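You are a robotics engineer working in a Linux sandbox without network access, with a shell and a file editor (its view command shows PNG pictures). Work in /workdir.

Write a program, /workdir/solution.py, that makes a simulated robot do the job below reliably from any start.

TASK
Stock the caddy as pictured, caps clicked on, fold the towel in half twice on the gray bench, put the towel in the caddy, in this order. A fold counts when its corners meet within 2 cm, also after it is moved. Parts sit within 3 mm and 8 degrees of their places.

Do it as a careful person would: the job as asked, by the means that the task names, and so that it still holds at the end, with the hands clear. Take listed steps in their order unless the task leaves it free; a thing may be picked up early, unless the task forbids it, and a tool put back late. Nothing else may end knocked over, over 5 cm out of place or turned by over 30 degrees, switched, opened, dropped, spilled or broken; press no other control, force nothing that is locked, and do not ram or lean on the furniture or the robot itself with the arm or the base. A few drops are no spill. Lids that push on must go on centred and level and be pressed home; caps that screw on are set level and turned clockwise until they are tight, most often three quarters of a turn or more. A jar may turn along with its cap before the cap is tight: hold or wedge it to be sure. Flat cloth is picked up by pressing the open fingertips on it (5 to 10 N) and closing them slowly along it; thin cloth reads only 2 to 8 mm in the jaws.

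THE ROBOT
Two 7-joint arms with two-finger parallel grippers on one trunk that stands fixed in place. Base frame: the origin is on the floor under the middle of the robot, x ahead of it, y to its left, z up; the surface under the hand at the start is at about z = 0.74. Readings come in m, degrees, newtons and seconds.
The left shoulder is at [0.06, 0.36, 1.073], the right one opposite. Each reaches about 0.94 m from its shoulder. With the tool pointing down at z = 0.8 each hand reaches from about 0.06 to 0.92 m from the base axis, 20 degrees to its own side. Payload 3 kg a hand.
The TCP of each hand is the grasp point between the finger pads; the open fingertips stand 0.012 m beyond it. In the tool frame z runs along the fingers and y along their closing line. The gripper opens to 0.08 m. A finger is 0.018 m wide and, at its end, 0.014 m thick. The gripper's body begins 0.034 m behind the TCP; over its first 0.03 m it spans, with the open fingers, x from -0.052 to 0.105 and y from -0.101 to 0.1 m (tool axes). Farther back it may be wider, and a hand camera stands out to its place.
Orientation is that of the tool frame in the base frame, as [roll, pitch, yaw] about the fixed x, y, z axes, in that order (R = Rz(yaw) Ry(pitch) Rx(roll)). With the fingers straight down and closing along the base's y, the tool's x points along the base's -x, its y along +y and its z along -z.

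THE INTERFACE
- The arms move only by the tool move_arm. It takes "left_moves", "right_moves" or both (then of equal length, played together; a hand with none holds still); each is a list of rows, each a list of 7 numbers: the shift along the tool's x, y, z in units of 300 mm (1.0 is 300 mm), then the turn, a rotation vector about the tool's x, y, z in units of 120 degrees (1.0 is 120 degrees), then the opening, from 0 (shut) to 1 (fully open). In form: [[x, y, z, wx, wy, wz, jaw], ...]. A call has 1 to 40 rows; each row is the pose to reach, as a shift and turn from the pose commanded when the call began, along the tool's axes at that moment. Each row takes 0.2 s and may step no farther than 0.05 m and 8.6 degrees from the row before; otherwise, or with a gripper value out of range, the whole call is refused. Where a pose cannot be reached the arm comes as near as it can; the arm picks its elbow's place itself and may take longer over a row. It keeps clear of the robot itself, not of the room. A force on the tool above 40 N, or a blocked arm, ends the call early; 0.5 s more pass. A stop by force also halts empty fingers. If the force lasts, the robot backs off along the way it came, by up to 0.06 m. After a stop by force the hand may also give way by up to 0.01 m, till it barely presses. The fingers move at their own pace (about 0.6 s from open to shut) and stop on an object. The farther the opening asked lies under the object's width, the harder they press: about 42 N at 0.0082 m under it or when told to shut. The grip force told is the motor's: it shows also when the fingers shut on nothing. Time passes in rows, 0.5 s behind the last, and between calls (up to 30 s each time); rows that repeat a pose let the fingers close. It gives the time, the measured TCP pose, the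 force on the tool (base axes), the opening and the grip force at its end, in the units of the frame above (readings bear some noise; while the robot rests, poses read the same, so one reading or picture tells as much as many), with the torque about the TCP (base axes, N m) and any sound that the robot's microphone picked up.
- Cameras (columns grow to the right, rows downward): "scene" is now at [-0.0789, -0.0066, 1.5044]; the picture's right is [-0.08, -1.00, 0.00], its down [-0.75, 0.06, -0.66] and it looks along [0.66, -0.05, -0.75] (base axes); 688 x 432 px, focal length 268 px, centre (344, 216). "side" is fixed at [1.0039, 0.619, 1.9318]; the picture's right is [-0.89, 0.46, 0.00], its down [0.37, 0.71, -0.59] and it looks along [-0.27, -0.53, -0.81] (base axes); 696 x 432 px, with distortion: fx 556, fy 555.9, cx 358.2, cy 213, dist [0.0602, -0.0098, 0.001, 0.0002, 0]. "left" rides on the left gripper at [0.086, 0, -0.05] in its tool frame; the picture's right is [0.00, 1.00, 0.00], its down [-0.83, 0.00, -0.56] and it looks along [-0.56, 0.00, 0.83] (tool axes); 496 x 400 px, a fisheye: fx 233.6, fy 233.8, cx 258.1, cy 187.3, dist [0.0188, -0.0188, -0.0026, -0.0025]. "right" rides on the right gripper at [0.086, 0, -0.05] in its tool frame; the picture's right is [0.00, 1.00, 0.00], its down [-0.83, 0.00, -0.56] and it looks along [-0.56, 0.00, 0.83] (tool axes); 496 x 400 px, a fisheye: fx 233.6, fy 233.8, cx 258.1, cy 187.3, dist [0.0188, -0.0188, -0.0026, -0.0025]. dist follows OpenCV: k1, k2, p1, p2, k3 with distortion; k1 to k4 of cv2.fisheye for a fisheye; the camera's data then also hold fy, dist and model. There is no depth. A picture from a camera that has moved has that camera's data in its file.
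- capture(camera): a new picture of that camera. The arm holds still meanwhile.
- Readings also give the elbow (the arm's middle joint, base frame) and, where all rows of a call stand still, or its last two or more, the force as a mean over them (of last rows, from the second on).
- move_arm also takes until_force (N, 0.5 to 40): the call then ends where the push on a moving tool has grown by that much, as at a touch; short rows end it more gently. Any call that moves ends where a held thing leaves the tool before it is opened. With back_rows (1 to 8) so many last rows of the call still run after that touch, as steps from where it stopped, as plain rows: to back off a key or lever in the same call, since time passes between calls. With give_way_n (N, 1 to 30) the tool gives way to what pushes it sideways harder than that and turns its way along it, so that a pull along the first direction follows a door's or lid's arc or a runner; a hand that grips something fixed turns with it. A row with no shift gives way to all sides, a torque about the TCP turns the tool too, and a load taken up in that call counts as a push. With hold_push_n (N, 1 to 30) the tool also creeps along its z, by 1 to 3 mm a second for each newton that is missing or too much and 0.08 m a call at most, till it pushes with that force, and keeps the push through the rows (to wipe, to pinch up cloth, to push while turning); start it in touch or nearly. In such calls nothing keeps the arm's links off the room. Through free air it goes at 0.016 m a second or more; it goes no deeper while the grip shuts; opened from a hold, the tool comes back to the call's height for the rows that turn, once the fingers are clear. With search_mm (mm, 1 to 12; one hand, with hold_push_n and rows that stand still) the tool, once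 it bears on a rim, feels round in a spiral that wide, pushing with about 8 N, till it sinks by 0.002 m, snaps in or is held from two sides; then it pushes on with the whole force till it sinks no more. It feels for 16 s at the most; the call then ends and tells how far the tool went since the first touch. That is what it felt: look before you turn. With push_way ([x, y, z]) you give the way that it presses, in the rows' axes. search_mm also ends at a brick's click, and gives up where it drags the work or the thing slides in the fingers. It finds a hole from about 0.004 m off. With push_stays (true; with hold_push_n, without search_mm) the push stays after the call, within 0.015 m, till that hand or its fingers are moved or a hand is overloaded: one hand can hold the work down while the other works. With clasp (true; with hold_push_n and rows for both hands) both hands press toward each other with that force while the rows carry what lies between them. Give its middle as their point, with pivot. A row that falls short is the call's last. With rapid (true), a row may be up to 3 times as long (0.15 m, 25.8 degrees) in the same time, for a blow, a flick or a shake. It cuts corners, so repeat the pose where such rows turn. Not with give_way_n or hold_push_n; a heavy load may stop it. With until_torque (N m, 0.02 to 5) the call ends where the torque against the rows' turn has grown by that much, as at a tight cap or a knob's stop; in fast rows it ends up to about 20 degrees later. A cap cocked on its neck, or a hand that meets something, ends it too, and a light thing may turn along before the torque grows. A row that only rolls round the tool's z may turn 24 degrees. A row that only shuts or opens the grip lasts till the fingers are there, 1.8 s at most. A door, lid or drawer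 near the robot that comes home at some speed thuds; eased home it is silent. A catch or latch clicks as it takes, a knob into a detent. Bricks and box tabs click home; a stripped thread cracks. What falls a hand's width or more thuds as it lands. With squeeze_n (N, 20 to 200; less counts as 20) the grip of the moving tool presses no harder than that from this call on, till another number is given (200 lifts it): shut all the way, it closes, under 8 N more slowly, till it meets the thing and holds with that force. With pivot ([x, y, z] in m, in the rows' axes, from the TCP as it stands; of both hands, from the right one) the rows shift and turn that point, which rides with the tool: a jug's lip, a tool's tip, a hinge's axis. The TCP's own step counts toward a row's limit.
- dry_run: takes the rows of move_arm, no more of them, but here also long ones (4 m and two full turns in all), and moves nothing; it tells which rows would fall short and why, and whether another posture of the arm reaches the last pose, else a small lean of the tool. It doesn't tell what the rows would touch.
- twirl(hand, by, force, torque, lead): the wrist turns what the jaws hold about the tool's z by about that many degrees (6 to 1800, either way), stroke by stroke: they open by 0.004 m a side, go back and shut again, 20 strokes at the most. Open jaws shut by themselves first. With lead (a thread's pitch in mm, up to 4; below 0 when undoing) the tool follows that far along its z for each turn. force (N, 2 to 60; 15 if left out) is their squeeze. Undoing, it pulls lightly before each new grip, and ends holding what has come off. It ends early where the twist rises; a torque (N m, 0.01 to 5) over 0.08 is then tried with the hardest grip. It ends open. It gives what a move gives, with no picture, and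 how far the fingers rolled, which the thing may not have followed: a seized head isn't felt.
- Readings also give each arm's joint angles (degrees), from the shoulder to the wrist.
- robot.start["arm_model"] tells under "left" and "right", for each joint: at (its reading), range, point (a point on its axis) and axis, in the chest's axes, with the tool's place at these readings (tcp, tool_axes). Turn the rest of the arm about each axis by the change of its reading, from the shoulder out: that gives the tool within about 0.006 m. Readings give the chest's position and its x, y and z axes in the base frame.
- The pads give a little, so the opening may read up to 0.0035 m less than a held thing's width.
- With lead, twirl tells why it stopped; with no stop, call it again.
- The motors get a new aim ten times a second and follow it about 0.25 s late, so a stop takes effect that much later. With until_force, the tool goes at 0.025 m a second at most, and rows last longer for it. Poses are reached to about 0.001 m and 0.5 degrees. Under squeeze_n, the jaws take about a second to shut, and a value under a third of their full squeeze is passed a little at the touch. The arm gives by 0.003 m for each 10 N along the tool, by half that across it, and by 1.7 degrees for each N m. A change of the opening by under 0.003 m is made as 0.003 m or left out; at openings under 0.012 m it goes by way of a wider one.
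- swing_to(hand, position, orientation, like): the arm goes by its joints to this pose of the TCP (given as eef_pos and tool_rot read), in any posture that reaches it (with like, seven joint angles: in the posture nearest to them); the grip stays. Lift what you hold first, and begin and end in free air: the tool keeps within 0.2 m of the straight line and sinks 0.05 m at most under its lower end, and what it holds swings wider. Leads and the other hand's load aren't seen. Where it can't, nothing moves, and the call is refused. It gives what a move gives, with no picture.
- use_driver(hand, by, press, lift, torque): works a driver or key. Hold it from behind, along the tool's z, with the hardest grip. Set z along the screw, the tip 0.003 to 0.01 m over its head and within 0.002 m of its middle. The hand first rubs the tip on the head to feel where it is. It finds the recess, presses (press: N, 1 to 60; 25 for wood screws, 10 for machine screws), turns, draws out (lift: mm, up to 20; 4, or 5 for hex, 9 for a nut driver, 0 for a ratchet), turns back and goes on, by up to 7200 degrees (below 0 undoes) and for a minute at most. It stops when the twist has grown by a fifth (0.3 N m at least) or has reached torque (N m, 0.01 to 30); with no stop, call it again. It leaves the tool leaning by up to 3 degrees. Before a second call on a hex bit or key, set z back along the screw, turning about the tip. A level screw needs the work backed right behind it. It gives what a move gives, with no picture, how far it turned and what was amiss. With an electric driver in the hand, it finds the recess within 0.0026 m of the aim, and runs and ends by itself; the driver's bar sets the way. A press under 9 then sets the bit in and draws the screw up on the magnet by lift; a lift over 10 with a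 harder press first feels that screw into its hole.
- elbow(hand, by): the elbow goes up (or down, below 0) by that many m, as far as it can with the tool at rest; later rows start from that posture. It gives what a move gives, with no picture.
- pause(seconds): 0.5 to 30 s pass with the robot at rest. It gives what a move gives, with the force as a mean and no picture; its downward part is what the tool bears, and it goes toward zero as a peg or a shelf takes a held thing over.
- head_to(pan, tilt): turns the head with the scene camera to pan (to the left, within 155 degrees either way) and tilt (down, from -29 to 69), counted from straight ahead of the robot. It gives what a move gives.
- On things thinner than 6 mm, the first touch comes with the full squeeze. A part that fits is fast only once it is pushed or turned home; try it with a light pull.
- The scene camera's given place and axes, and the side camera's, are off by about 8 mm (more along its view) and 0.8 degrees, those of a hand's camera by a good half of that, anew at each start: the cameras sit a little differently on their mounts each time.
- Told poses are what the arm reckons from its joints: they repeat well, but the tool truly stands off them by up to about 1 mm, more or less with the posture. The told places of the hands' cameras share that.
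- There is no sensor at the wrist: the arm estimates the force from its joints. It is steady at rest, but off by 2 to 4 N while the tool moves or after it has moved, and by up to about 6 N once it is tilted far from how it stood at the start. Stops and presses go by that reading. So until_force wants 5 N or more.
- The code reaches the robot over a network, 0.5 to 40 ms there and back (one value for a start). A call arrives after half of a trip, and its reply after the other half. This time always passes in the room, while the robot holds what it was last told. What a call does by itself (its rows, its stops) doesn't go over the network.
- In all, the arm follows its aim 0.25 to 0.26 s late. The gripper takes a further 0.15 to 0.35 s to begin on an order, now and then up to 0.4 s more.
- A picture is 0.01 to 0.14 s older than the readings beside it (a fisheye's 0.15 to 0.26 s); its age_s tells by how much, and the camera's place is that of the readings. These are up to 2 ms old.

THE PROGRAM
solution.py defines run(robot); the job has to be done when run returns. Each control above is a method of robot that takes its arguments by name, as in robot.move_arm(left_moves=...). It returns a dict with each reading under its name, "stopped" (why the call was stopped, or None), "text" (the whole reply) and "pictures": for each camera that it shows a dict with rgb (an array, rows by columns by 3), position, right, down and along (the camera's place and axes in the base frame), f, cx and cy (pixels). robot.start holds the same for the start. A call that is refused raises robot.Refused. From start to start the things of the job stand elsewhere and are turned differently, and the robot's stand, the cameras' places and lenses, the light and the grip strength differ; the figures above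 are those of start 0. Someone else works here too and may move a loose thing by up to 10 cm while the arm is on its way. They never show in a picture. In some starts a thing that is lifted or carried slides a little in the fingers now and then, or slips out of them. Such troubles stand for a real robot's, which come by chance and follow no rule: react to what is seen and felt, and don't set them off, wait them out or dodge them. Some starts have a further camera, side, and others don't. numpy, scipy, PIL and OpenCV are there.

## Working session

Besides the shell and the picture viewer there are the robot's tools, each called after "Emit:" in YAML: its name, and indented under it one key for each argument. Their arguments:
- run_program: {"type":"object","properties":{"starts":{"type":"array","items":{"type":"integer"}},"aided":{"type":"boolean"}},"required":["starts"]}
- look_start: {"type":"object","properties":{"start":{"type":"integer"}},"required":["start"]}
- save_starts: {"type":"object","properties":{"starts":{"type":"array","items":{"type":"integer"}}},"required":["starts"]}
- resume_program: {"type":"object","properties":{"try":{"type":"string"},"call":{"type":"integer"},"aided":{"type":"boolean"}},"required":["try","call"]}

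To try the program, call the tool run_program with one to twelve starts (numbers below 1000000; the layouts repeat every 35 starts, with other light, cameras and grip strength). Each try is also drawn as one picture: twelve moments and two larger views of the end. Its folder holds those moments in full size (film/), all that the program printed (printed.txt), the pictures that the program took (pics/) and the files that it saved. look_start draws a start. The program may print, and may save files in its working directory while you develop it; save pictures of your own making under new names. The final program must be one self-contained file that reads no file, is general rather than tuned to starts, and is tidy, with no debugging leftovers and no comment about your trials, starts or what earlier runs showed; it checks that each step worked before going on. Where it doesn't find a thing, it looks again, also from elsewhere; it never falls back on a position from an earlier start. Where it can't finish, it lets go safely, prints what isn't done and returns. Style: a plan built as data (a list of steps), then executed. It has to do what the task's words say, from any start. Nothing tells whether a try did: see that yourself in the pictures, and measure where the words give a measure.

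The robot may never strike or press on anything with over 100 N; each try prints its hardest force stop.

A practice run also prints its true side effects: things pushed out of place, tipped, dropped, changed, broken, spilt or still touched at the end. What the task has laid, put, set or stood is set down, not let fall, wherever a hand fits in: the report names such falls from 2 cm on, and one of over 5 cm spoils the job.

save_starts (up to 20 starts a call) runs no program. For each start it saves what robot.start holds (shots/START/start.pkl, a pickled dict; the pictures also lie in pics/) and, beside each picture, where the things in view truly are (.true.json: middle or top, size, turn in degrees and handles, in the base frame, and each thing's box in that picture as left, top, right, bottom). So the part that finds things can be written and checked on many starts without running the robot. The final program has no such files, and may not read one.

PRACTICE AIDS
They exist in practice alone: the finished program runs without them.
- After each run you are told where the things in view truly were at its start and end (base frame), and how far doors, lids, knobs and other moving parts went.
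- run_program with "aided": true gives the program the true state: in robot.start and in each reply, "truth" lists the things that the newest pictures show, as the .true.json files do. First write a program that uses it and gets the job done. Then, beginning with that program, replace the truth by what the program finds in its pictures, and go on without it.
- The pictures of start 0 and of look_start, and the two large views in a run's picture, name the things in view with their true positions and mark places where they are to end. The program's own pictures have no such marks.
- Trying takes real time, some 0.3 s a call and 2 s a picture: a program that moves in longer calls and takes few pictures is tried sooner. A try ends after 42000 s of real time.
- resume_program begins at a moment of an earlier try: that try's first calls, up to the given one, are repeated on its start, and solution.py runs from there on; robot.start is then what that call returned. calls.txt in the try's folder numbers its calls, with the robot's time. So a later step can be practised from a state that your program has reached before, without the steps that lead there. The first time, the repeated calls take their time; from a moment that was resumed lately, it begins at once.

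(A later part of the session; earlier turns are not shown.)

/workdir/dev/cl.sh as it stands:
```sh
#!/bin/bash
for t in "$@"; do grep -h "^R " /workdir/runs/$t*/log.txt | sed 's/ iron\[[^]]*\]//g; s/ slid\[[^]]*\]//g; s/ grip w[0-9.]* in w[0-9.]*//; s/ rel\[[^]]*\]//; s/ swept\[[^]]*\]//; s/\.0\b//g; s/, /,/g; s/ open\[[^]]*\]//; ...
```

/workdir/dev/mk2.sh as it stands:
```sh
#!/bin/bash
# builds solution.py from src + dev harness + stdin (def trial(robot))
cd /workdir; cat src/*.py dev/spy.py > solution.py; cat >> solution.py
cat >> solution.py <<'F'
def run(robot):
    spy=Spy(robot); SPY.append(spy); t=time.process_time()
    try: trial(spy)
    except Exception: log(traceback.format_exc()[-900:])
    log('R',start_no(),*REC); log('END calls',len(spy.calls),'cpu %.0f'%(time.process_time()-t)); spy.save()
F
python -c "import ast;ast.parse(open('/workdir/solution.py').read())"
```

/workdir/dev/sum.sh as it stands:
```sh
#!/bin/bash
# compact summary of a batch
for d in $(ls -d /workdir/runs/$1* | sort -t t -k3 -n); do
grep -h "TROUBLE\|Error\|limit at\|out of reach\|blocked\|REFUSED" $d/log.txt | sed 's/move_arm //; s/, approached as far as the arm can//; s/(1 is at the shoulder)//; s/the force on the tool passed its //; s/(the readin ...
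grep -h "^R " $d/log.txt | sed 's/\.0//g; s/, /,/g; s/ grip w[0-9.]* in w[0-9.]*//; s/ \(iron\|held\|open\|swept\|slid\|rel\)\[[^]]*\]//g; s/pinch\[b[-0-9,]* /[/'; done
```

Emit:
run_program:
  starts: [1177,1163,1168,1185,1186,1167,1188,1158,1187,1183,1173,1179]
  aided: true

```text
start 1177: the program ran to its end; ended at 676 s after 390 calls; force stops 0; side effects: none; picture: runs/074_start1177/film.png
truly, at the start (base frame, m): polish bottle middle [0.315, 0.101, 0.795], turned 27.0 degrees; cleaner bottle middle [0.509, 0.025, 0.795], turned -60.0 degrees; red buffing block middle [0.319, -0.018, 0.782], turned -61.0 degrees; blue buffing block middle [0.407, -0.075, 0.753], turned 34.0 degrees; black bottle cap middle [0.431, -0.032, 0.748], turned -163.0 degrees; black bottle cap middle [0.453, 0.016, 0.76], turned -100.0 degrees; towel middle [0.467, -0.27, 0.741], its own corners [[0.295, -0.09, 0.741], [0.292, -0.433, 0.741], [0.633, -0.443, 0.741], [0.634, -0.099, 0.741]], 100% lying open; gray bench top [0.647, -0.27, 0.74], turned 90.0 degrees; caddy top [0.481, -0.6, 0.746], turned -90.0 degrees; caddy middle [0.452, -0.6, 0.752], turned -90.0 degrees; care goods board middle [0.393, 0.058, 0.746], turned -84.0 degrees; towel tub middle [0.669, 0.213, 0.77], turned -99.0 degrees; care kit leaflet middle [0.841, -0.276, 0.873], turned -82.0 degrees
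truly, at the end (base frame, m): polish bottle middle [0.329, -0.512, 0.789], turned -91.0 degrees; cleaner bottle middle [0.33, -0.571, 0.789], turned -90.0 degrees; red buffing block middle [0.33, -0.63, 0.776], turned -90.0 degrees; blue buffing block middle [0.33, -0.688, 0.776], turned -90.0 degrees; black bottle cap middle [0.33, -0.571, 0.83], turned 63.0 degrees; black bottle cap middle [0.329, -0.512, 0.83], turned 132.0 degrees; towel middle [0.482, -0.603, 0.751], its own corners [[0.397, -0.531, 0.761], [0.403, -0.529, 0.747], [0.404, -0.521, 0.749], [0.4, -0.515, 0.751]], 27% lying open; gray bench top [0.647, -0.27, 0.74], turned 90.0 degrees; caddy top [0.481, -0.6, 0.746], turned -90.0 degrees; caddy middle [0.452, -0.6, 0.752], turned -90.0 degrees
fold it in half again: the hands fall short
Done.

start 1163: the program ran to its end; ended at 779 s after 410 calls; force stops 0; side effects: none; picture: runs/074_start1163/film.png
truly, at the start (base frame, m): polish bottle middle [0.58, 0.21, 0.758], turned 78.0 degrees; cleaner bottle middle [0.448, 0.199, 0.795], turned 134.0 degrees; red buffing block middle [0.399, 0.144, 0.782], turned -96.0 degrees; blue buffing block middle [0.599, 0.135, 0.76], turned 23.0 degrees; black bottle cap middle [0.308, 0.129, 0.76], turned 24.0 degrees; black bottle cap middle [0.353, 0.243, 0.748], turned -16.0 degrees; towel middle [0.467, -0.17, 0.741], its own corners [[0.293, 0.009, 0.741], [0.292, -0.333, 0.741], [0.633, -0.343, 0.741], [0.634, 0.001, 0.741]], 100% lying open; gray bench top [0.647, -0.17, 0.74], turned 90.0 degrees; caddy top [0.481, -0.5, 0.746], turned -90.0 degrees; caddy middle [0.452, -0.5, 0.752], turned -90.0 degrees; care goods board middle [0.418, 0.155, 0.746], turned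 -82.0 degrees; care kit leaflet middle [0.81, -0.101, 0.873], turned -72.0 degrees; towel tub middle [0.723, 0.293, 0.77], turned -99.0 degrees
truly, at the end (base frame, m): polish bottle middle [0.329, -0.411, 0.789], turned -90.0 degrees; cleaner bottle middle [0.329, -0.47, 0.789], turned -89.0 degrees; red buffing block middle [0.33, -0.531, 0.776], turned -90.0 degrees; blue buffing block middle [0.33, -0.588, 0.776], turned 90.0 degrees; black bottle cap middle [0.329, -0.411, 0.83], turned 18.0 degrees; black bottle cap middle [0.329, -0.47, 0.83], turned -111.0 degrees; towel middle [0.479, -0.502, 0.751], its own corners [[0.398, -0.43, 0.76], [0.397, -0.421, 0.747], [0.397, -0.416, 0.749], [0.403, -0.422, 0.752]], 28% lying open; gray bench top [0.647, -0.17, 0.74], turned 90.0 degrees; caddy top [0.481, -0.5, 0.746], turned -90.0 degrees; caddy middle [0.452, -0.5, 0.752], turned -90.0 degrees
fold it in half again: the hands fall short
Done.

start 1168: the program ran to its end; ended at 719 s after 365 calls; force stops 0; side effects: none; picture: runs/074_start1168/film.png
truly, at the start (base frame, m): polish bottle middle [0.513, 0.22, 0.795], turned -97.0 degrees; cleaner bottle middle [0.474, 0.136, 0.795], turned 110.0 degrees; red buffing block middle [0.479, 0.306, 0.752], turned 144.0 degrees; blue buffing block middle [0.397, 0.137, 0.782], turned 156.0 degrees; black bottle cap middle [0.435, 0.202, 0.76], turned 160.0 degrees; black bottle cap middle [0.328, 0.145, 0.76], turned 169.0 degrees; towel middle [0.467, -0.12, 0.741], its own corners [[0.293, 0.059, 0.741], [0.292, -0.283, 0.741], [0.633, -0.293, 0.741], [0.634, 0.051, 0.741]], 100% lying open; gray bench top [0.647, -0.12, 0.74], turned 90.0 degrees; caddy top [0.481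, -0.45, 0.746], turned -90.0 degrees; caddy middle [0.452, -0.45, 0.752], turned -90.0 degrees; care goods board middle [0.428, 0.19, 0.746], turned -97.0 degrees; care kit leaflet middle [0.791, -0.2, 0.873], turned -93.0 degrees; towel tub middle [0.619, 0.384, 0.77], turned -98.0 degrees
truly, at the end (base frame, m): polish bottle middle [0.329, -0.361, 0.789], turned -91.0 degrees; cleaner bottle middle [0.33, -0.419, 0.789], turned -90.0 degrees; red buffing block middle [0.329, -0.48, 0.776], turned -90.0 degrees; blue buffing block middle [0.33, -0.538, 0.776], turned 90.0 degrees; black bottle cap middle [0.33, -0.419, 0.83], turned 57.0 degrees; black bottle cap middle [0.329, -0.361, 0.83], turned 156.0 degrees; towel middle [0.482, -0.451, 0.751], its own corners [[0.404, -0.375, 0.761], [0.396, -0.383, 0.747], [0.397, -0.371, 0.748], [0.402, -0.367, 0.75]], 27% lying open; gray bench top [0.647, -0.12, 0.74], turned 90.0 degrees; caddy top [0.481, -0.45, 0.746], turned -90.0 degrees; caddy middle [0.452, -0.45, 0.752], turned -90.0 degrees; towel tub middle [0.619, 0.384, 0.77], turned -98.0 degrees; care kit leaflet middle [0.791, -0.2, 0.873], turned -93.0 degrees; care goods board middle [0.428, 0.19, 0.746], turned -97.0 degrees
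Done.

start 1185: the program ran to its end; ended at 746 s after 393 calls; force stops 1, the hardest at 43 N; side effects: none; picture: runs/074_start1185/film.png
truly, at the start (base frame, m): polish bottle middle [0.417, 0.252, 0.795], turned 153.0 degrees; cleaner bottle middle [0.603, 0.097, 0.759], turned 4.0 degrees; red buffing block middle [0.533, 0.208, 0.782], turned 168.0 degrees; blue buffing block middle [0.55, 0.32, 0.782], turned -158.0 degrees; black bottle cap middle [0.411, 0.142, 0.748], turned 169.0 degrees; black bottle cap middle [0.399, 0.345, 0.748], turned -92.0 degrees; towel middle [0.517, -0.07, 0.741], its own corners [[0.343, 0.109, 0.741], [0.341, -0.235, 0.741], [0.683, -0.243, 0.741], [0.683, 0.1, 0.741]], 100% lying open; gray bench top [0.697, -0.07, 0.74], turned 90.0 degrees; caddy top [0.531, -0.4, 0.746], turned -90.0 degrees; caddy middle [0.502, -0.4, 0.752], turned -90.0 degrees; care goods board middle [0.485, 0.253, 0.746], turned -89.0 degrees; care kit leaflet middle [0.846, -0.158, 0.873], turned -71.0 degrees; towel tub middle [0.684, 0.446, 0.77], turned -100.0 degrees
truly, at the end (base frame, m): polish bottle middle [0.38, -0.311, 0.789], turned -91.0 degrees; cleaner bottle middle [0.379, -0.369, 0.789], turned -90.0 degrees; red buffing block middle [0.38, -0.429, 0.776], turned 90.0 degrees; blue buffing block middle [0.38, -0.488, 0.776], turned -90.0 degrees; black bottle cap middle [0.38, -0.311, 0.83], turned 17.0 degrees; black bottle cap middle [0.379, -0.369, 0.83], turned 179.0 degrees; towel middle [0.532, -0.399, 0.751], its own corners [[0.452, -0.321, 0.759], [0.449, -0.323, 0.747], [0.45, -0.317, 0.748], [0.457, -0.317, 0.75]], 27% lying open; gray bench top [0.697, -0.07, 0.74], turned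 90.0 degrees; caddy top [0.531, -0.4, 0.746], turned -90.0 degrees; caddy middle [0.502, -0.4, 0.752], turned -90.0 degrees; care goods board middle [0.485, 0.253, 0.746], turned -89.0 degrees; care kit leaflet middle [0.846, -0.158, 0.873], turned -71.0 degrees; towel tub middle [0.684, 0.446, 0.77], turned -100.0 degrees
Done.

start 1186: the program ran to its end; ended at 673 s after 373 calls; force stops 0; side effects: none; picture: runs/074_start1186/film.png
truly, at the start (base frame, m): polish bottle middle [0.561, 0.162, 0.795], turned 77.0 degrees; cleaner bottle middle [0.659, 0.056, 0.758], turned 90.0 degrees; red buffing block middle [0.367, 0.042, 0.782], turned -5.0 degrees; blue buffing block middle [0.481, 0.033, 0.782], turned 56.0 degrees; black bottle cap middle [0.429, 0.106, 0.76], turned 62.0 degrees; black bottle cap middle [0.611, 0.13, 0.748], turned 163.0 degrees; towel middle [0.517, -0.22, 0.741], its own corners [[0.343, -0.041, 0.741], [0.342, -0.383, 0.741], [0.683, -0.393, 0.741], [0.684, -0.049, 0.741]], 100% lying open; gray bench top [0.697, -0.22, 0.74], turned 90.0 degrees; caddy top [0.531, -0.55, 0.746], turned -90.0 degrees; care goods board middle [0.477, 0.1, 0.746], turned -90.0 degrees; caddy middle [0.502, -0.55, 0.752], turned -90.0 degrees; towel tub middle [0.553, 0.277, 0.77], turned -88.0 degrees
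truly, at the end (base frame, m): polish bottle middle [0.379, -0.463, 0.789], turned -91.0 degrees; cleaner bottle middle [0.379, -0.521, 0.789], turned -91.0 degrees; red buffing block middle [0.38, -0.58, 0.776], turned -90.0 degrees; blue buffing block middle [0.38, -0.638, 0.776], turned 90.0 degrees; black bottle cap middle [0.379, -0.463, 0.83], turned -22.0 degrees; black bottle cap middle [0.379, -0.521, 0.83], turned 102.0 degrees; towel middle [0.531, -0.551, 0.751], its own corners [[0.451, -0.477, 0.763], [0.45, -0.478, 0.747], [0.451, -0.47, 0.748], [0.452, -0.463, 0.751]], 27% lying open; gray bench top [0.697, -0.22, 0.74], turned 90.0 degrees; caddy top [0.531, -0.55, 0.746], turned -90.0 degrees; caddy middle [0.502, -0.55, 0.752], turned -90.0 degrees; towel tub middle [0.553, 0.277, 0.77], turned -88.0 degrees; care kit leaflet middle [0.874, -0.349, 0.873], turned -91.0 degrees
cap the cleaner bottle: the second cap is not in sight
Done.

start 1167: the program ran to its end; ended at 738 s after 418 calls; force stops 0; side effects: none; picture: runs/074_start1167/film.png
truly, at the start (base frame, m): polish bottle middle [0.664, 0.086, 0.758], turned 93.0 degrees; cleaner bottle middle [0.537, 0.08, 0.795], turned -91.0 degrees; red buffing block middle [0.551, 0.181, 0.752], turned -173.0 degrees; blue buffing block middle [0.534, -0.059, 0.752], turned -153.0 degrees; black bottle cap middle [0.449, 0.06, 0.76], turned 0.0 degrees; black bottle cap middle [0.573, -0.017, 0.76], turned 101.0 degrees; towel middle [0.517, -0.27, 0.741], its own corners [[0.343, -0.091, 0.741], [0.342, -0.433, 0.741], [0.683, -0.443, 0.741], [0.684, -0.099, 0.741]], 100% lying open; gray bench top [0.697, -0.27, 0.74], turned 90.0 degrees; caddy top [0.531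, -0.6, 0.746], turned -90.0 degrees; care goods board middle [0.474, 0.059, 0.746], turned -89.0 degrees; caddy middle [0.502, -0.6, 0.752], turned -90.0 degrees; towel tub middle [0.765, 0.184, 0.77], turned -94.0 degrees
truly, at the end (base frame, m): polish bottle middle [0.379, -0.511, 0.789], turned -91.0 degrees; cleaner bottle middle [0.38, -0.57, 0.789], turned -91.0 degrees; red buffing block middle [0.38, -0.631, 0.776], turned -90.0 degrees; blue buffing block middle [0.379, -0.689, 0.776], turned -90.0 degrees; black bottle cap middle [0.379, -0.511, 0.83], turned -75.0 degrees; black bottle cap middle [0.38, -0.57, 0.83], turned 84.0 degrees; towel middle [0.53, -0.601, 0.751], its own corners [[0.451, -0.522, 0.757], [0.449, -0.518, 0.747], [0.451, -0.514, 0.748], [0.458, -0.52, 0.75]], 27% lying open; gray bench top [0.697, -0.27, 0.74], turned 90.0 degrees; caddy top [0.531, -0.6, 0.746], turned -90.0 degrees; caddy middle [0.502, -0.6, 0.752], turned -90.0 degrees
Done.

start 1188: the program ran to its end; ended at 737 s after 380 calls; force stops 0; side effects: none; picture: runs/074_start1188/film.png
truly, at the start (base frame, m): polish bottle middle [0.624, 0.256, 0.758], turned -86.0 degrees; cleaner bottle middle [0.551, 0.19, 0.795], turned -6.0 degrees; red buffing block middle [0.392, 0.28, 0.782], turned 66.0 degrees; blue buffing block middle [0.459, 0.187, 0.782], turned 35.0 degrees; black bottle cap middle [0.323, 0.325, 0.76], turned -134.0 degrees; black bottle cap middle [0.503, 0.253, 0.76], turned 178.0 degrees; towel middle [0.467, -0.071, 0.741], its own corners [[0.293, 0.109, 0.741], [0.292, -0.233, 0.741], [0.633, -0.243, 0.741], [0.634, 0.1, 0.741]], 100% lying open; gray bench top [0.647, -0.07, 0.74], turned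 90.0 degrees; caddy top [0.481, -0.4, 0.746], turned -90.0 degrees; caddy middle [0.452, -0.4, 0.752], turned -90.0 degrees; care kit leaflet middle [0.79, -0.052, 0.873], turned -79.0 degrees; care goods board middle [0.429, 0.254, 0.746], turned -87.0 degrees; towel tub middle [0.56, 0.431, 0.77], turned -92.0 degrees
truly, at the end (base frame, m): polish bottle middle [0.33, -0.313, 0.789], turned -89.0 degrees; cleaner bottle middle [0.328, -0.37, 0.789], turned -91.0 degrees; red buffing block middle [0.33, -0.431, 0.776], turned 90.0 degrees; blue buffing block middle [0.329, -0.489, 0.776], turned -90.0 degrees; black bottle cap middle [0.328, -0.37, 0.83], turned -125.0 degrees; black bottle cap middle [0.33, -0.313, 0.83], turned -173.0 degrees; towel middle [0.479, -0.4, 0.75], its own corners [[0.4, -0.318, 0.758], [0.397, -0.318, 0.747], [0.4, -0.314, 0.748], [0.408, -0.316, 0.751]], 27% lying open; gray bench top [0.647, -0.07, 0.74], turned 90.0 degrees; caddy top [0.481, -0.4, 0.746], turned -90.0 degrees; caddy middle [0.452, -0.4, 0.752], turned -90.0 degrees; towel tub middle [0.56, 0.431, 0.77], turned -92.0 degrees; care goods board middle [0.429, 0.254, 0.746], turned -87.0 degrees
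Done.

start 1158: the program ran to its end; ended at 788 s after 426 calls; force stops 0; side effects: none; picture: runs/074_start1158/film.png
truly, at the start (base frame, m): polish bottle middle [0.682, 0.291, 0.758], turned -155.0 degrees; cleaner bottle middle [0.809, 0.161, 0.758], turned -90.0 degrees; red buffing block middle [0.664, 0.16, 0.782], turned -169.0 degrees; blue buffing block middle [0.645, 0.097, 0.782], turned 153.0 degrees; black bottle cap middle [0.7, 0.056, 0.748], turned -60.0 degrees; black bottle cap middle [0.568, 0.202, 0.76], turned 64.0 degrees; towel middle [0.667, -0.17, 0.741], its own corners [[0.493, 0.009, 0.741], [0.492, -0.333, 0.741], [0.833, -0.343, 0.741], [0.834, 0.001, 0.741]], 100% lying open; gray bench top [0.847, -0.17, 0.74], turned 90.0 degrees; caddy top [0.681, -0.5, 0.746], turned -90.0 degrees; care goods board middle [0.627, 0.15, 0.746], turned -90.0 degrees; caddy middle [0.652, -0.5, 0.752], turned -90.0 degrees; towel tub middle [0.82, 0.362, 0.77], turned -89.0 degrees
truly, at the end (base frame, m): polish bottle middle [0.53, -0.411, 0.789], turned -89.0 degrees; cleaner bottle middle [0.53, -0.47, 0.789], turned -90.0 degrees; red buffing block middle [0.53, -0.53, 0.776], turned -90.0 degrees; blue buffing block middle [0.529, -0.588, 0.776], turned 89.0 degrees; black bottle cap middle [0.53, -0.47, 0.83], turned -98.0 degrees; black bottle cap middle [0.53, -0.411, 0.83], turned 6.0 degrees; towel middle [0.679, -0.502, 0.751], its own corners [[0.597, -0.427, 0.757], [0.598, -0.425, 0.747], [0.601, -0.419, 0.748], [0.604, -0.418, 0.751]], 26% lying open; gray bench top [0.847, -0.17, 0.74], turned 90.0 degrees; caddy top [0.681, -0.5, 0.746], turned -90.0 degrees; caddy middle [0.652, -0.5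, 0.752], turned -90.0 degrees
Done.

start 1187: the program ran to its end; ended at 752 s after 394 calls; force stops 0; side effects: none; picture: runs/074_start1187/film.png
truly, at the start (base frame, m): polish bottle middle [0.428, 0.132, 0.795], turned 167.0 degrees; cleaner bottle middle [0.586, 0.048, 0.758], turned -104.0 degrees; red buffing block middle [0.44, 0.239, 0.76], turned -104.0 degrees; blue buffing block middle [0.359, 0.14, 0.782], turned -153.0 degrees; black bottle cap middle [0.301, 0.176, 0.754], turned -78.0 degrees; black bottle cap middle [0.459, 0.005, 0.754], turned 8.0 degrees; towel middle [0.467, -0.22, 0.741], its own corners [[0.293, -0.041, 0.741], [0.292, -0.383, 0.741], [0.633, -0.393, 0.741], [0.634, -0.049, 0.741]], 100% lying open; gray bench top [0.647, -0.22, 0.74], turned 90.0 degrees; caddy top [0.481, -0.55, 0.746], turned -90.0 degrees; caddy middle [0.452, -0.55, 0.752], turned -90.0 degrees; care goods board middle [0.419, 0.109, 0.746], turned -104.0 degrees; towel tub middle [0.71, 0.244, 0.77], turned -114.0 degrees; care kit leaflet middle [0.826, -0.329, 0.873], turned -104.0 degrees
truly, at the end (base frame, m): polish bottle middle [0.33, -0.462, 0.789], turned -90.0 degrees; cleaner bottle middle [0.329, -0.521, 0.789], turned -90.0 degrees; red buffing block middle [0.329, -0.579, 0.776], turned -90.0 degrees; blue buffing block middle [0.33, -0.639, 0.776], turned -90.0 degrees; black bottle cap middle [0.329, -0.521, 0.83], turned 107.0 degrees; black bottle cap middle [0.33, -0.462, 0.83], turned -56.0 degrees; towel middle [0.481, -0.553, 0.75], its own corners [[0.397, -0.481, 0.762], [0.4, -0.479, 0.747], [0.402, -0.471, 0.748], [0.398, -0.469, 0.752]], 27% lying open; gray bench top [0.647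, -0.22, 0.74], turned 90.0 degrees; caddy top [0.481, -0.55, 0.746], turned -90.0 degrees; caddy middle [0.452, -0.55, 0.752], turned -90.0 degrees; care kit leaflet middle [0.826, -0.329, 0.873], turned -104.0 degrees
Done.

start 1183: the program ran to its end; ended at 665 s after 364 calls; force stops 0; side effects: none; picture: runs/074_start1183/film.png
truly, at the start (base frame, m): polish bottle middle [0.493, 0.225, 0.795], turned 37.0 degrees; cleaner bottle middle [0.349, 0.3, 0.758], turned -2.0 degrees; red buffing block middle [0.403, 0.204, 0.782], turned 116.0 degrees; blue buffing block middle [0.357, 0.118, 0.782], turned 171.0 degrees; black bottle cap middle [0.322, 0.182, 0.76], turned 58.0 degrees; black bottle cap middle [0.503, 0.077, 0.76], turned 57.0 degrees; towel middle [0.467, -0.17, 0.741], its own corners [[0.293, 0.009, 0.741], [0.292, -0.333, 0.741], [0.633, -0.343, 0.741], [0.634, 0.001, 0.741]], 100% lying open; gray bench top [0.647, -0.17, 0.74], turned 90.0 degrees; caddy top [0.481, -0.5, 0.746], turned -90.0 degrees; care goods board middle [0.423, 0.147, 0.746], turned -90.0 degrees; caddy middle [0.452, -0.5, 0.752], turned -90.0 degrees; towel tub middle [0.757, 0.336, 0.77], turned -104.0 degrees
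truly, at the end (base frame, m): polish bottle middle [0.329, -0.411, 0.789], turned -91.0 degrees; cleaner bottle middle [0.33, -0.469, 0.789], turned -91.0 degrees; red buffing block middle [0.33, -0.529, 0.776], turned 90.0 degrees; blue buffing block middle [0.33, -0.587, 0.776], turned 90.0 degrees; black bottle cap middle [0.33, -0.469, 0.83], turned -105.0 degrees; black bottle cap middle [0.329, -0.411, 0.83], turned -47.0 degrees; towel middle [0.481, -0.501, 0.751], its own corners [[0.404, -0.43, 0.761], [0.399, -0.425, 0.748], [0.401, -0.417, 0.748], [0.401, -0.416, 0.759]], 27% lying open; gray bench top [0.647, -0.17, 0.74], turned 90.0 degrees; caddy top [0.481, -0.5, 0.746], turned -90.0 degrees; caddy middle [0.452, -0.5, 0.752], turned -90.0 degrees; care kit leaflet middle [0.81, -0.251, 0.873], turned -95.0 degrees
Done.

start 1173: the program ran to its end; ended at 904 s after 492 calls; force stops 0; side effects: none; picture: runs/074_start1173/film.png
truly, at the start (base frame, m): polish bottle middle [0.623, 0.256, 0.758], turned -90.0 degrees; cleaner bottle middle [0.372, 0.037, 0.759], turned -179.0 degrees; red buffing block middle [0.459, 0.216, 0.782], turned 16.0 degrees; blue buffing block middle [0.432, 0.277, 0.782], turned 131.0 degrees; black bottle cap middle [0.291, 0.211, 0.753], turned 88.0 degrees; black bottle cap middle [0.505, 0.168, 0.76], turned 138.0 degrees; towel middle [0.467, -0.121, 0.741], its own corners [[0.293, 0.059, 0.741], [0.292, -0.283, 0.741], [0.633, -0.293, 0.741], [0.634, 0.05, 0.741]], 100% lying open; gray bench top [0.647, -0.12, 0.74], turned 90.0 degrees; caddy top [0.481, -0.45, 0.746], turned -90.0 degrees; caddy middle [0.452, -0.45, 0.752], turned -90.0 degrees; care goods board middle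 [0.427, 0.2, 0.746], turned -90.0 degrees; care kit leaflet middle [0.834, -0.195, 0.873], turned -97.0 degrees; towel tub middle [0.653, 0.407, 0.77], turned -87.0 degrees
truly, at the end (base frame, m): polish bottle middle [0.33, -0.362, 0.789], turned -91.0 degrees; cleaner bottle middle [0.329, -0.42, 0.789], turned -89.0 degrees; red buffing block middle [0.33, -0.479, 0.776], turned -90.0 degrees; blue buffing block middle [0.33, -0.538, 0.776], turned 90.0 degrees; black bottle cap middle [0.329, -0.42, 0.83], turned -117.0 degrees; black bottle cap middle [0.33, -0.362, 0.83], turned 0.0 degrees; towel middle [0.479, -0.453, 0.751], its own corners [[0.394, -0.386, 0.76], [0.396, -0.376, 0.747], [0.398, -0.369, 0.748], [0.399, -0.371, 0.752]], 27% lying open; gray bench top [0.647, -0.12, 0.74], turned 90.0 degrees; caddy top [0.481, -0.45, 0.746], turned -90.0 degrees; caddy middle [0.452, -0.45, 0.752], turned -90.0 degrees; towel tub middle [0.653, 0.407, 0.77], turned -87.0 degrees; care goods board middle [0.427, 0.2, 0.746], turned -90.0 degrees
stock the polish bottle: the polish bottle is not in the grip
Done.

start 1179: the program ran to its end; ended at 1046 s after 591 calls; force stops 0; side effects: none; picture: runs/074_start1179/film.png
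truly, at the start (base frame, m): polish bottle middle [0.501, -0.102, 0.759], turned 171.0 degrees; cleaner bottle middle [0.419, -0.019, 0.795], turned 136.0 degrees; red buffing block middle [0.524, 0.066, 0.782], turned -49.0 degrees; blue buffing block middle [0.399, 0.046, 0.782], turned -11.0 degrees; black bottle cap middle [0.613, 0.083, 0.753], turned -94.0 degrees; black bottle cap middle [0.345, -0.024, 0.754], turned 49.0 degrees; towel middle [0.517, -0.27, 0.741], its own corners [[0.343, -0.091, 0.741], [0.342, -0.433, 0.741], [0.683, -0.443, 0.741], [0.684, -0.099, 0.741]], 100% lying open; gray bench top [0.697, -0.27, 0.74], turned 90.0 degrees; caddy top [0.531, -0.6, 0.746], turned -90.0 degrees; caddy middle [0.502, -0.6, 0.752], turned -90.0 degrees; care goods board middle [0.477, 0.05, 0.746], turned -90.0 degrees
truly, at the end (base frame, m): polish bottle middle [0.38, -0.512, 0.789], turned -90.0 degrees; cleaner bottle middle [0.38, -0.57, 0.789], turned -91.0 degrees; red buffing block middle [0.379, -0.631, 0.776], turned -90.0 degrees; blue buffing block middle [0.38, -0.687, 0.776], turned -90.0 degrees; black bottle cap middle [0.38, -0.512, 0.83], turned 3.0 degrees; black bottle cap middle [0.38, -0.57, 0.83], turned -142.0 degrees; towel middle [0.528, -0.603, 0.751], its own corners [[0.445, -0.53, 0.756], [0.445, -0.527, 0.747], [0.447, -0.52, 0.748], [0.454, -0.52, 0.75]], 27% lying open; gray bench top [0.697, -0.27, 0.74], turned 90.0 degrees; caddy top [0.531, -0.6, 0.746], turned -90.0 degrees; caddy middle [0.502, -0.6, 0.752], turned -90.0 degrees
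stock the polish bottle: the polish bottle is not in the grip
stock the cleaner bottle: the cleaner bottle does not go in
cap the polish bottle: the first cap is not in the grip
Done.
```

```bash
cd /workdir && bash dev/cl.sh 074; bash dev/sum.sh 074 | grep -v "^R " | cut -c1-150; grep -n -B12 -A6 "does not go in" runs/074_start1179/log.txt | cut -c1-200
```

```text
R 1158 strip[-60,100]@15 f1[-9,1 -10,3] [b4,-1 w6.5,3.8] creep-7 b-7,1 b-7,1 flap[-5,8 -12,1 -8,4 z9,4 M13] END[2,1 -7,-6 -6,-3 z10,4 M13]
R 1163 strip[-20,20]@20 f1[-8,-1 -11,3] [b2,1 w8.1,10.7] creep-2 b-3,2 b-2,2 flap[-4,2 -10,1 -10,3 z12,3 M13] END[9,-1 1,-6 -5,0 z13,5 M18]
R 1167 strip[-30,100]@-5 f1[-10,-1 -11,-0] [b6,2 w6.9,4.2] creep-1 b0,2 b0,2 flap[-11,2 -13,-5 -11,0 z12,4 M16] END[4,-2 2,-9 -4,-2 z10,3 M12]
R 1168 strip[-20,100]@-5 f1[-10,2 -12,5] [b5,3 w8.7,3.9] creep-2 b-4,4 b-4,4 flap[-15,6 -17,6 -10,7 z12,3 M20] END[-8,-8 -16,-6 -12,-1 z14,3 M18]
R 1173 strip[0,80]@5 f1[-8,0 -10,3] [b4,2 w3.8,3.6] creep-2 b-2,3 b-2,3 flap[1,9 -10,4 -10,3 z13,5 M18] END[10,2 -5,-3 -7,-2 z13,5 M21]
R 1177 strip[0,80]@15 f1[-8,1 -10,6] [b3,4 w6,5] creep-4 b-3,4 b-3,4 flap[-8,9 -17,8 -9,6 z12,3 M19] END[2,6 -14,3 -8,-1 z14,4 M19]
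R 1179 strip[10,120]@5 f1[-8,-1 -10,3] [b2,1 w4,3.7] creep-5 b-5,3 b-5,3 flap[-8,5 -14,-4 -9,4 z10,3 M15] END[3,-0 -7,-9 -7,-2 z9,3 M15]
R 1183 strip[-10,60]@5 f1[-10,2 -11,5] [b4,3 w7.4,8.5] creep-5 b-4,5 b-4,5 flap[-3,9 -13,11 -10,5 z13,12 M21] END[5,-5 -9,-2 -8,-2 z13,11 M19]
R 1185 strip[-70,60]@35 f1[-8,1 -9,0] [b5,2 w9,3.4] creep-1 b0,3 b0,3 flap[-14,2 -17,1 -8,2 z11,3 M18] END[-2,-3 -6,-8 -6,-1 z12,3 M13]
R 1186 strip[-10,120]@0 f1[-9,3 -12,5] [b3,4 w6.4,4.4] creep-5 b-7,4 b-6,4 flap[-8,6 -18,6 -10,6 z13,4 M20] END[-1,-1 -15,-1 -8,-1 z16,4 M18]
R 1187 strip[20,100]@10 f1[-8,1 -11,4] [b4,2 w11.4,3.8] creep-5 b-5,3 b-5,3 flap[-10,10 -16,7 -10,5 z13,4 M19] END[2,3 -10,2 -8,-2 z15,5 M18]
R 1188 strip[-50,40]@15 f1[-9,-2 -9,1] [b8,4 w9.7,4.3] creep1 b4,4 b4,4 flap[-6,3 -10,-3 -8,1 z12,4 M14] END[0,-3 -2,-11 -4,-3 z11,4 M12]
  #327 t611 right hand out of reach: row 8 (row 8: joint 5, 6 at its end ; short by 0.03 m and 0.0 degrees)
#327 t611 TROUBLE fold it in half again: the hands fall short
  #329 t613 right hand out of reach: row 1 (row 1: joint 5, 6 at its end ; short by 0.006 m and 0.0 degrees)
  #334 t625 right hand out of reach: row 10 (row 10: joint 5, 6 at its end ; short by 0.014 m and 5.0 degrees)
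#64 t103 TROUBLE stock the polish bottle: the polish bottle is not in the grip
  #235 t406 right hand out of reach: row 16 (row 16: the arm would meet the other arm; short by 0.036 m and 2.0 degrees)
  #307 t512 right hand out of reach: row 8 (row 8: joint 5, 6 at its end ; short by 0.025 m and 0.0 degrees)
#307 t512 TROUBLE fold it in half again: the hands fall short
  #309 t514 right hand out of reach: row 1 (row 1: joint 5, 6 at its end ; short by 0.007 m and 0.0 degrees)
  #314 t527 right hand out of reach: row 10 (row 10: joint 5, 6 at its end ; short by 0.011 m and 4.0 degrees)
#64 t102 TROUBLE stock the polish bottle: the polish bottle is not in the grip
#202 t325 TROUBLE stock the cleaner bottle: the cleaner bottle does not go in
#283 t466 TROUBLE cap the polish bottle: the first cap is not in the grip
  #219 t394 heard: snap | stopped in row 7 (right hand): limit at 43 N 
#134 t233 TROUBLE cap the cleaner bottle: the second cap is not in sight
45-    #183 grip g0.00 d[-0.3,0.2,-0.1] 1.3° guess e[1.0,3.9,-0.7] t0/3 y1 w 0.0347
46-    #183 insert q0.93 d[-0.1,-0.2,-0.2] 0.0° caddy e[-0.0,-0.5,0.5] t0/0
47-  #185 t305 move_arm stopped in row 4 (right hand): TOUCH; 
48-  #187 t307 move_arm stopped in row 4 (right hand): TOUCH; 
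49-  #189 t309 move_arm stopped in row 4 (right hand): TOUCH; 
50-  #191 t312 move_arm stopped in row 4 (right hand): TOUCH; 
51-  #193 t314 move_arm stopped in row 5 (right hand): TOUCH; 
52-  #195 t316 move_arm stopped in row 4 (right hand): TOUCH; 
53-  #197 t319 move_arm stopped in row 4 (right hand): TOUCH; 
54-  #199 t321 move_arm stopped in row 4 (right hand): TOUCH; 
55-  #201 t324 move_arm stopped in row 4 (right hand): TOUCH; 
56-#202 t325 PROBES 9 push 0 False high 31.9
57:#202 t325 TROUBLE stock the cleaner bottle: the cleaner bottle does not go in
58-  #205 t337 move_arm stopped in row 5 (right hand): TOUCH; 
59-#207 t339   let go
60-#238 t375 SURVEY polish bottle e[-0.2,-0.8,0.0] t0/0 y0±0 | cleaner bottle e[-0.0,2.2,-0.5] t0/0 y-0±180 | first cap e[0.7,1.7,0.0] t90/90 | second cap e[0.4,0.8,-0.1] t36/33 | red block e[0.9,1.5,
61-#247 t398   around cleaner bottle e[0.5,0.6,-0.5] t0/0 y0 ±0
62-#247 t398 PLAN cleaner bottle right LAST lean 0>0 goal tilt 0 open 22 at [0.0, 0.0, 12.5]
63-    #253 pick q0.51 d[-0.9,-0.8,-0.1] 0.2° cleaner bottle e[-0.4,-0.2,-0.6] t0/0 y0
```

```bash
cd /workdir && wc -l src/*.py && cat dev/full.sh && grep -n "note_" src/*.py && awk 'length>120 {print FILENAME": "FNR": "length}' src/*.py
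```

```text
   184 src/a_geom.py
   209 src/b_camera.py
   272 src/c_shapes.py
   130 src/d_motion.py
   311 src/e_scene.py
   497 src/f_stock.py
   402 src/g_cloth.py
    44 src/h_plan.py
  2049 total
/workdir/dev/mk2.sh <<'F'
def trial(r): _run(r)
F
src/g_cloth.py:290:        self.note_('=before')
src/g_cloth.py:294:        self.note_('pinch')
src/g_cloth.py:298:        self.note_('mid')
src/g_cloth.py:302:        self.note_('held')
src/g_cloth.py:304:        self.note_('open')
src/g_cloth.py:307:        self.note_('swept')
src/g_cloth.py:320:            self.note_('iron')
src/g_cloth.py:324:        self.note_('flap')
src/g_cloth.py:344:            self.note_('slid')
src/g_cloth.py:362:        self.note_('grip')
src/g_cloth.py:368:        self.note_('in')
src/g_cloth.py:373:        self.note_('rel')
src/g_cloth.py:382:        self.note_('END')
src/g_cloth.py:401:    def note_(self, tag):
src/a_geom.py: 177: 126
src/c_shapes.py: 103: 126
src/c_shapes.py: 174: 129
src/c_shapes.py: 180: 124
src/c_shapes.py: 188: 129
src/c_shapes.py: 202: 133
src/c_shapes.py: 237: 123
src/d_motion.py: 63: 123
src/d_motion.py: 101: 124
src/e_scene.py: 7: 125
src/e_scene.py: 76: 123
src/e_scene.py: 77: 122
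src/e_scene.py: 82: 123
src/e_scene.py: 161: 123
src/e_scene.py: 180: 126
src/e_scene.py: 238: 128
src/e_scene.py: 244: 128
src/e_scene.py: 266: 125
src/e_scene.py: 290: 123
src/e_scene.py: 295: 128
src/e_scene.py: 298: 126
src/e_scene.py: 311: 123
src/f_stock.py: 86: 129
src/f_stock.py: 91: 122
src/f_stock.py: 134: 126
src/f_stock.py: 154: 124
src/f_stock.py: 166: 125
src/f_stock.py: 229: 125
src/f_stock.py: 233: 127
src/f_stock.py: 244: 122
src/f_stock.py: 247: 128
src/f_stock.py: 277: 121
src/f_stock.py: 418: 121
src/f_stock.py: 424: 121
src/f_stock.py: 431: 121
src/g_cloth.py: 25: 123
src/g_cloth.py: 50: 125
src/g_cloth.py: 217: 128
src/g_cloth.py: 226: 125
src/g_cloth.py: 264: 125
src/g_cloth.py: 360: 134
src/g_cloth.py: 367: 129
```

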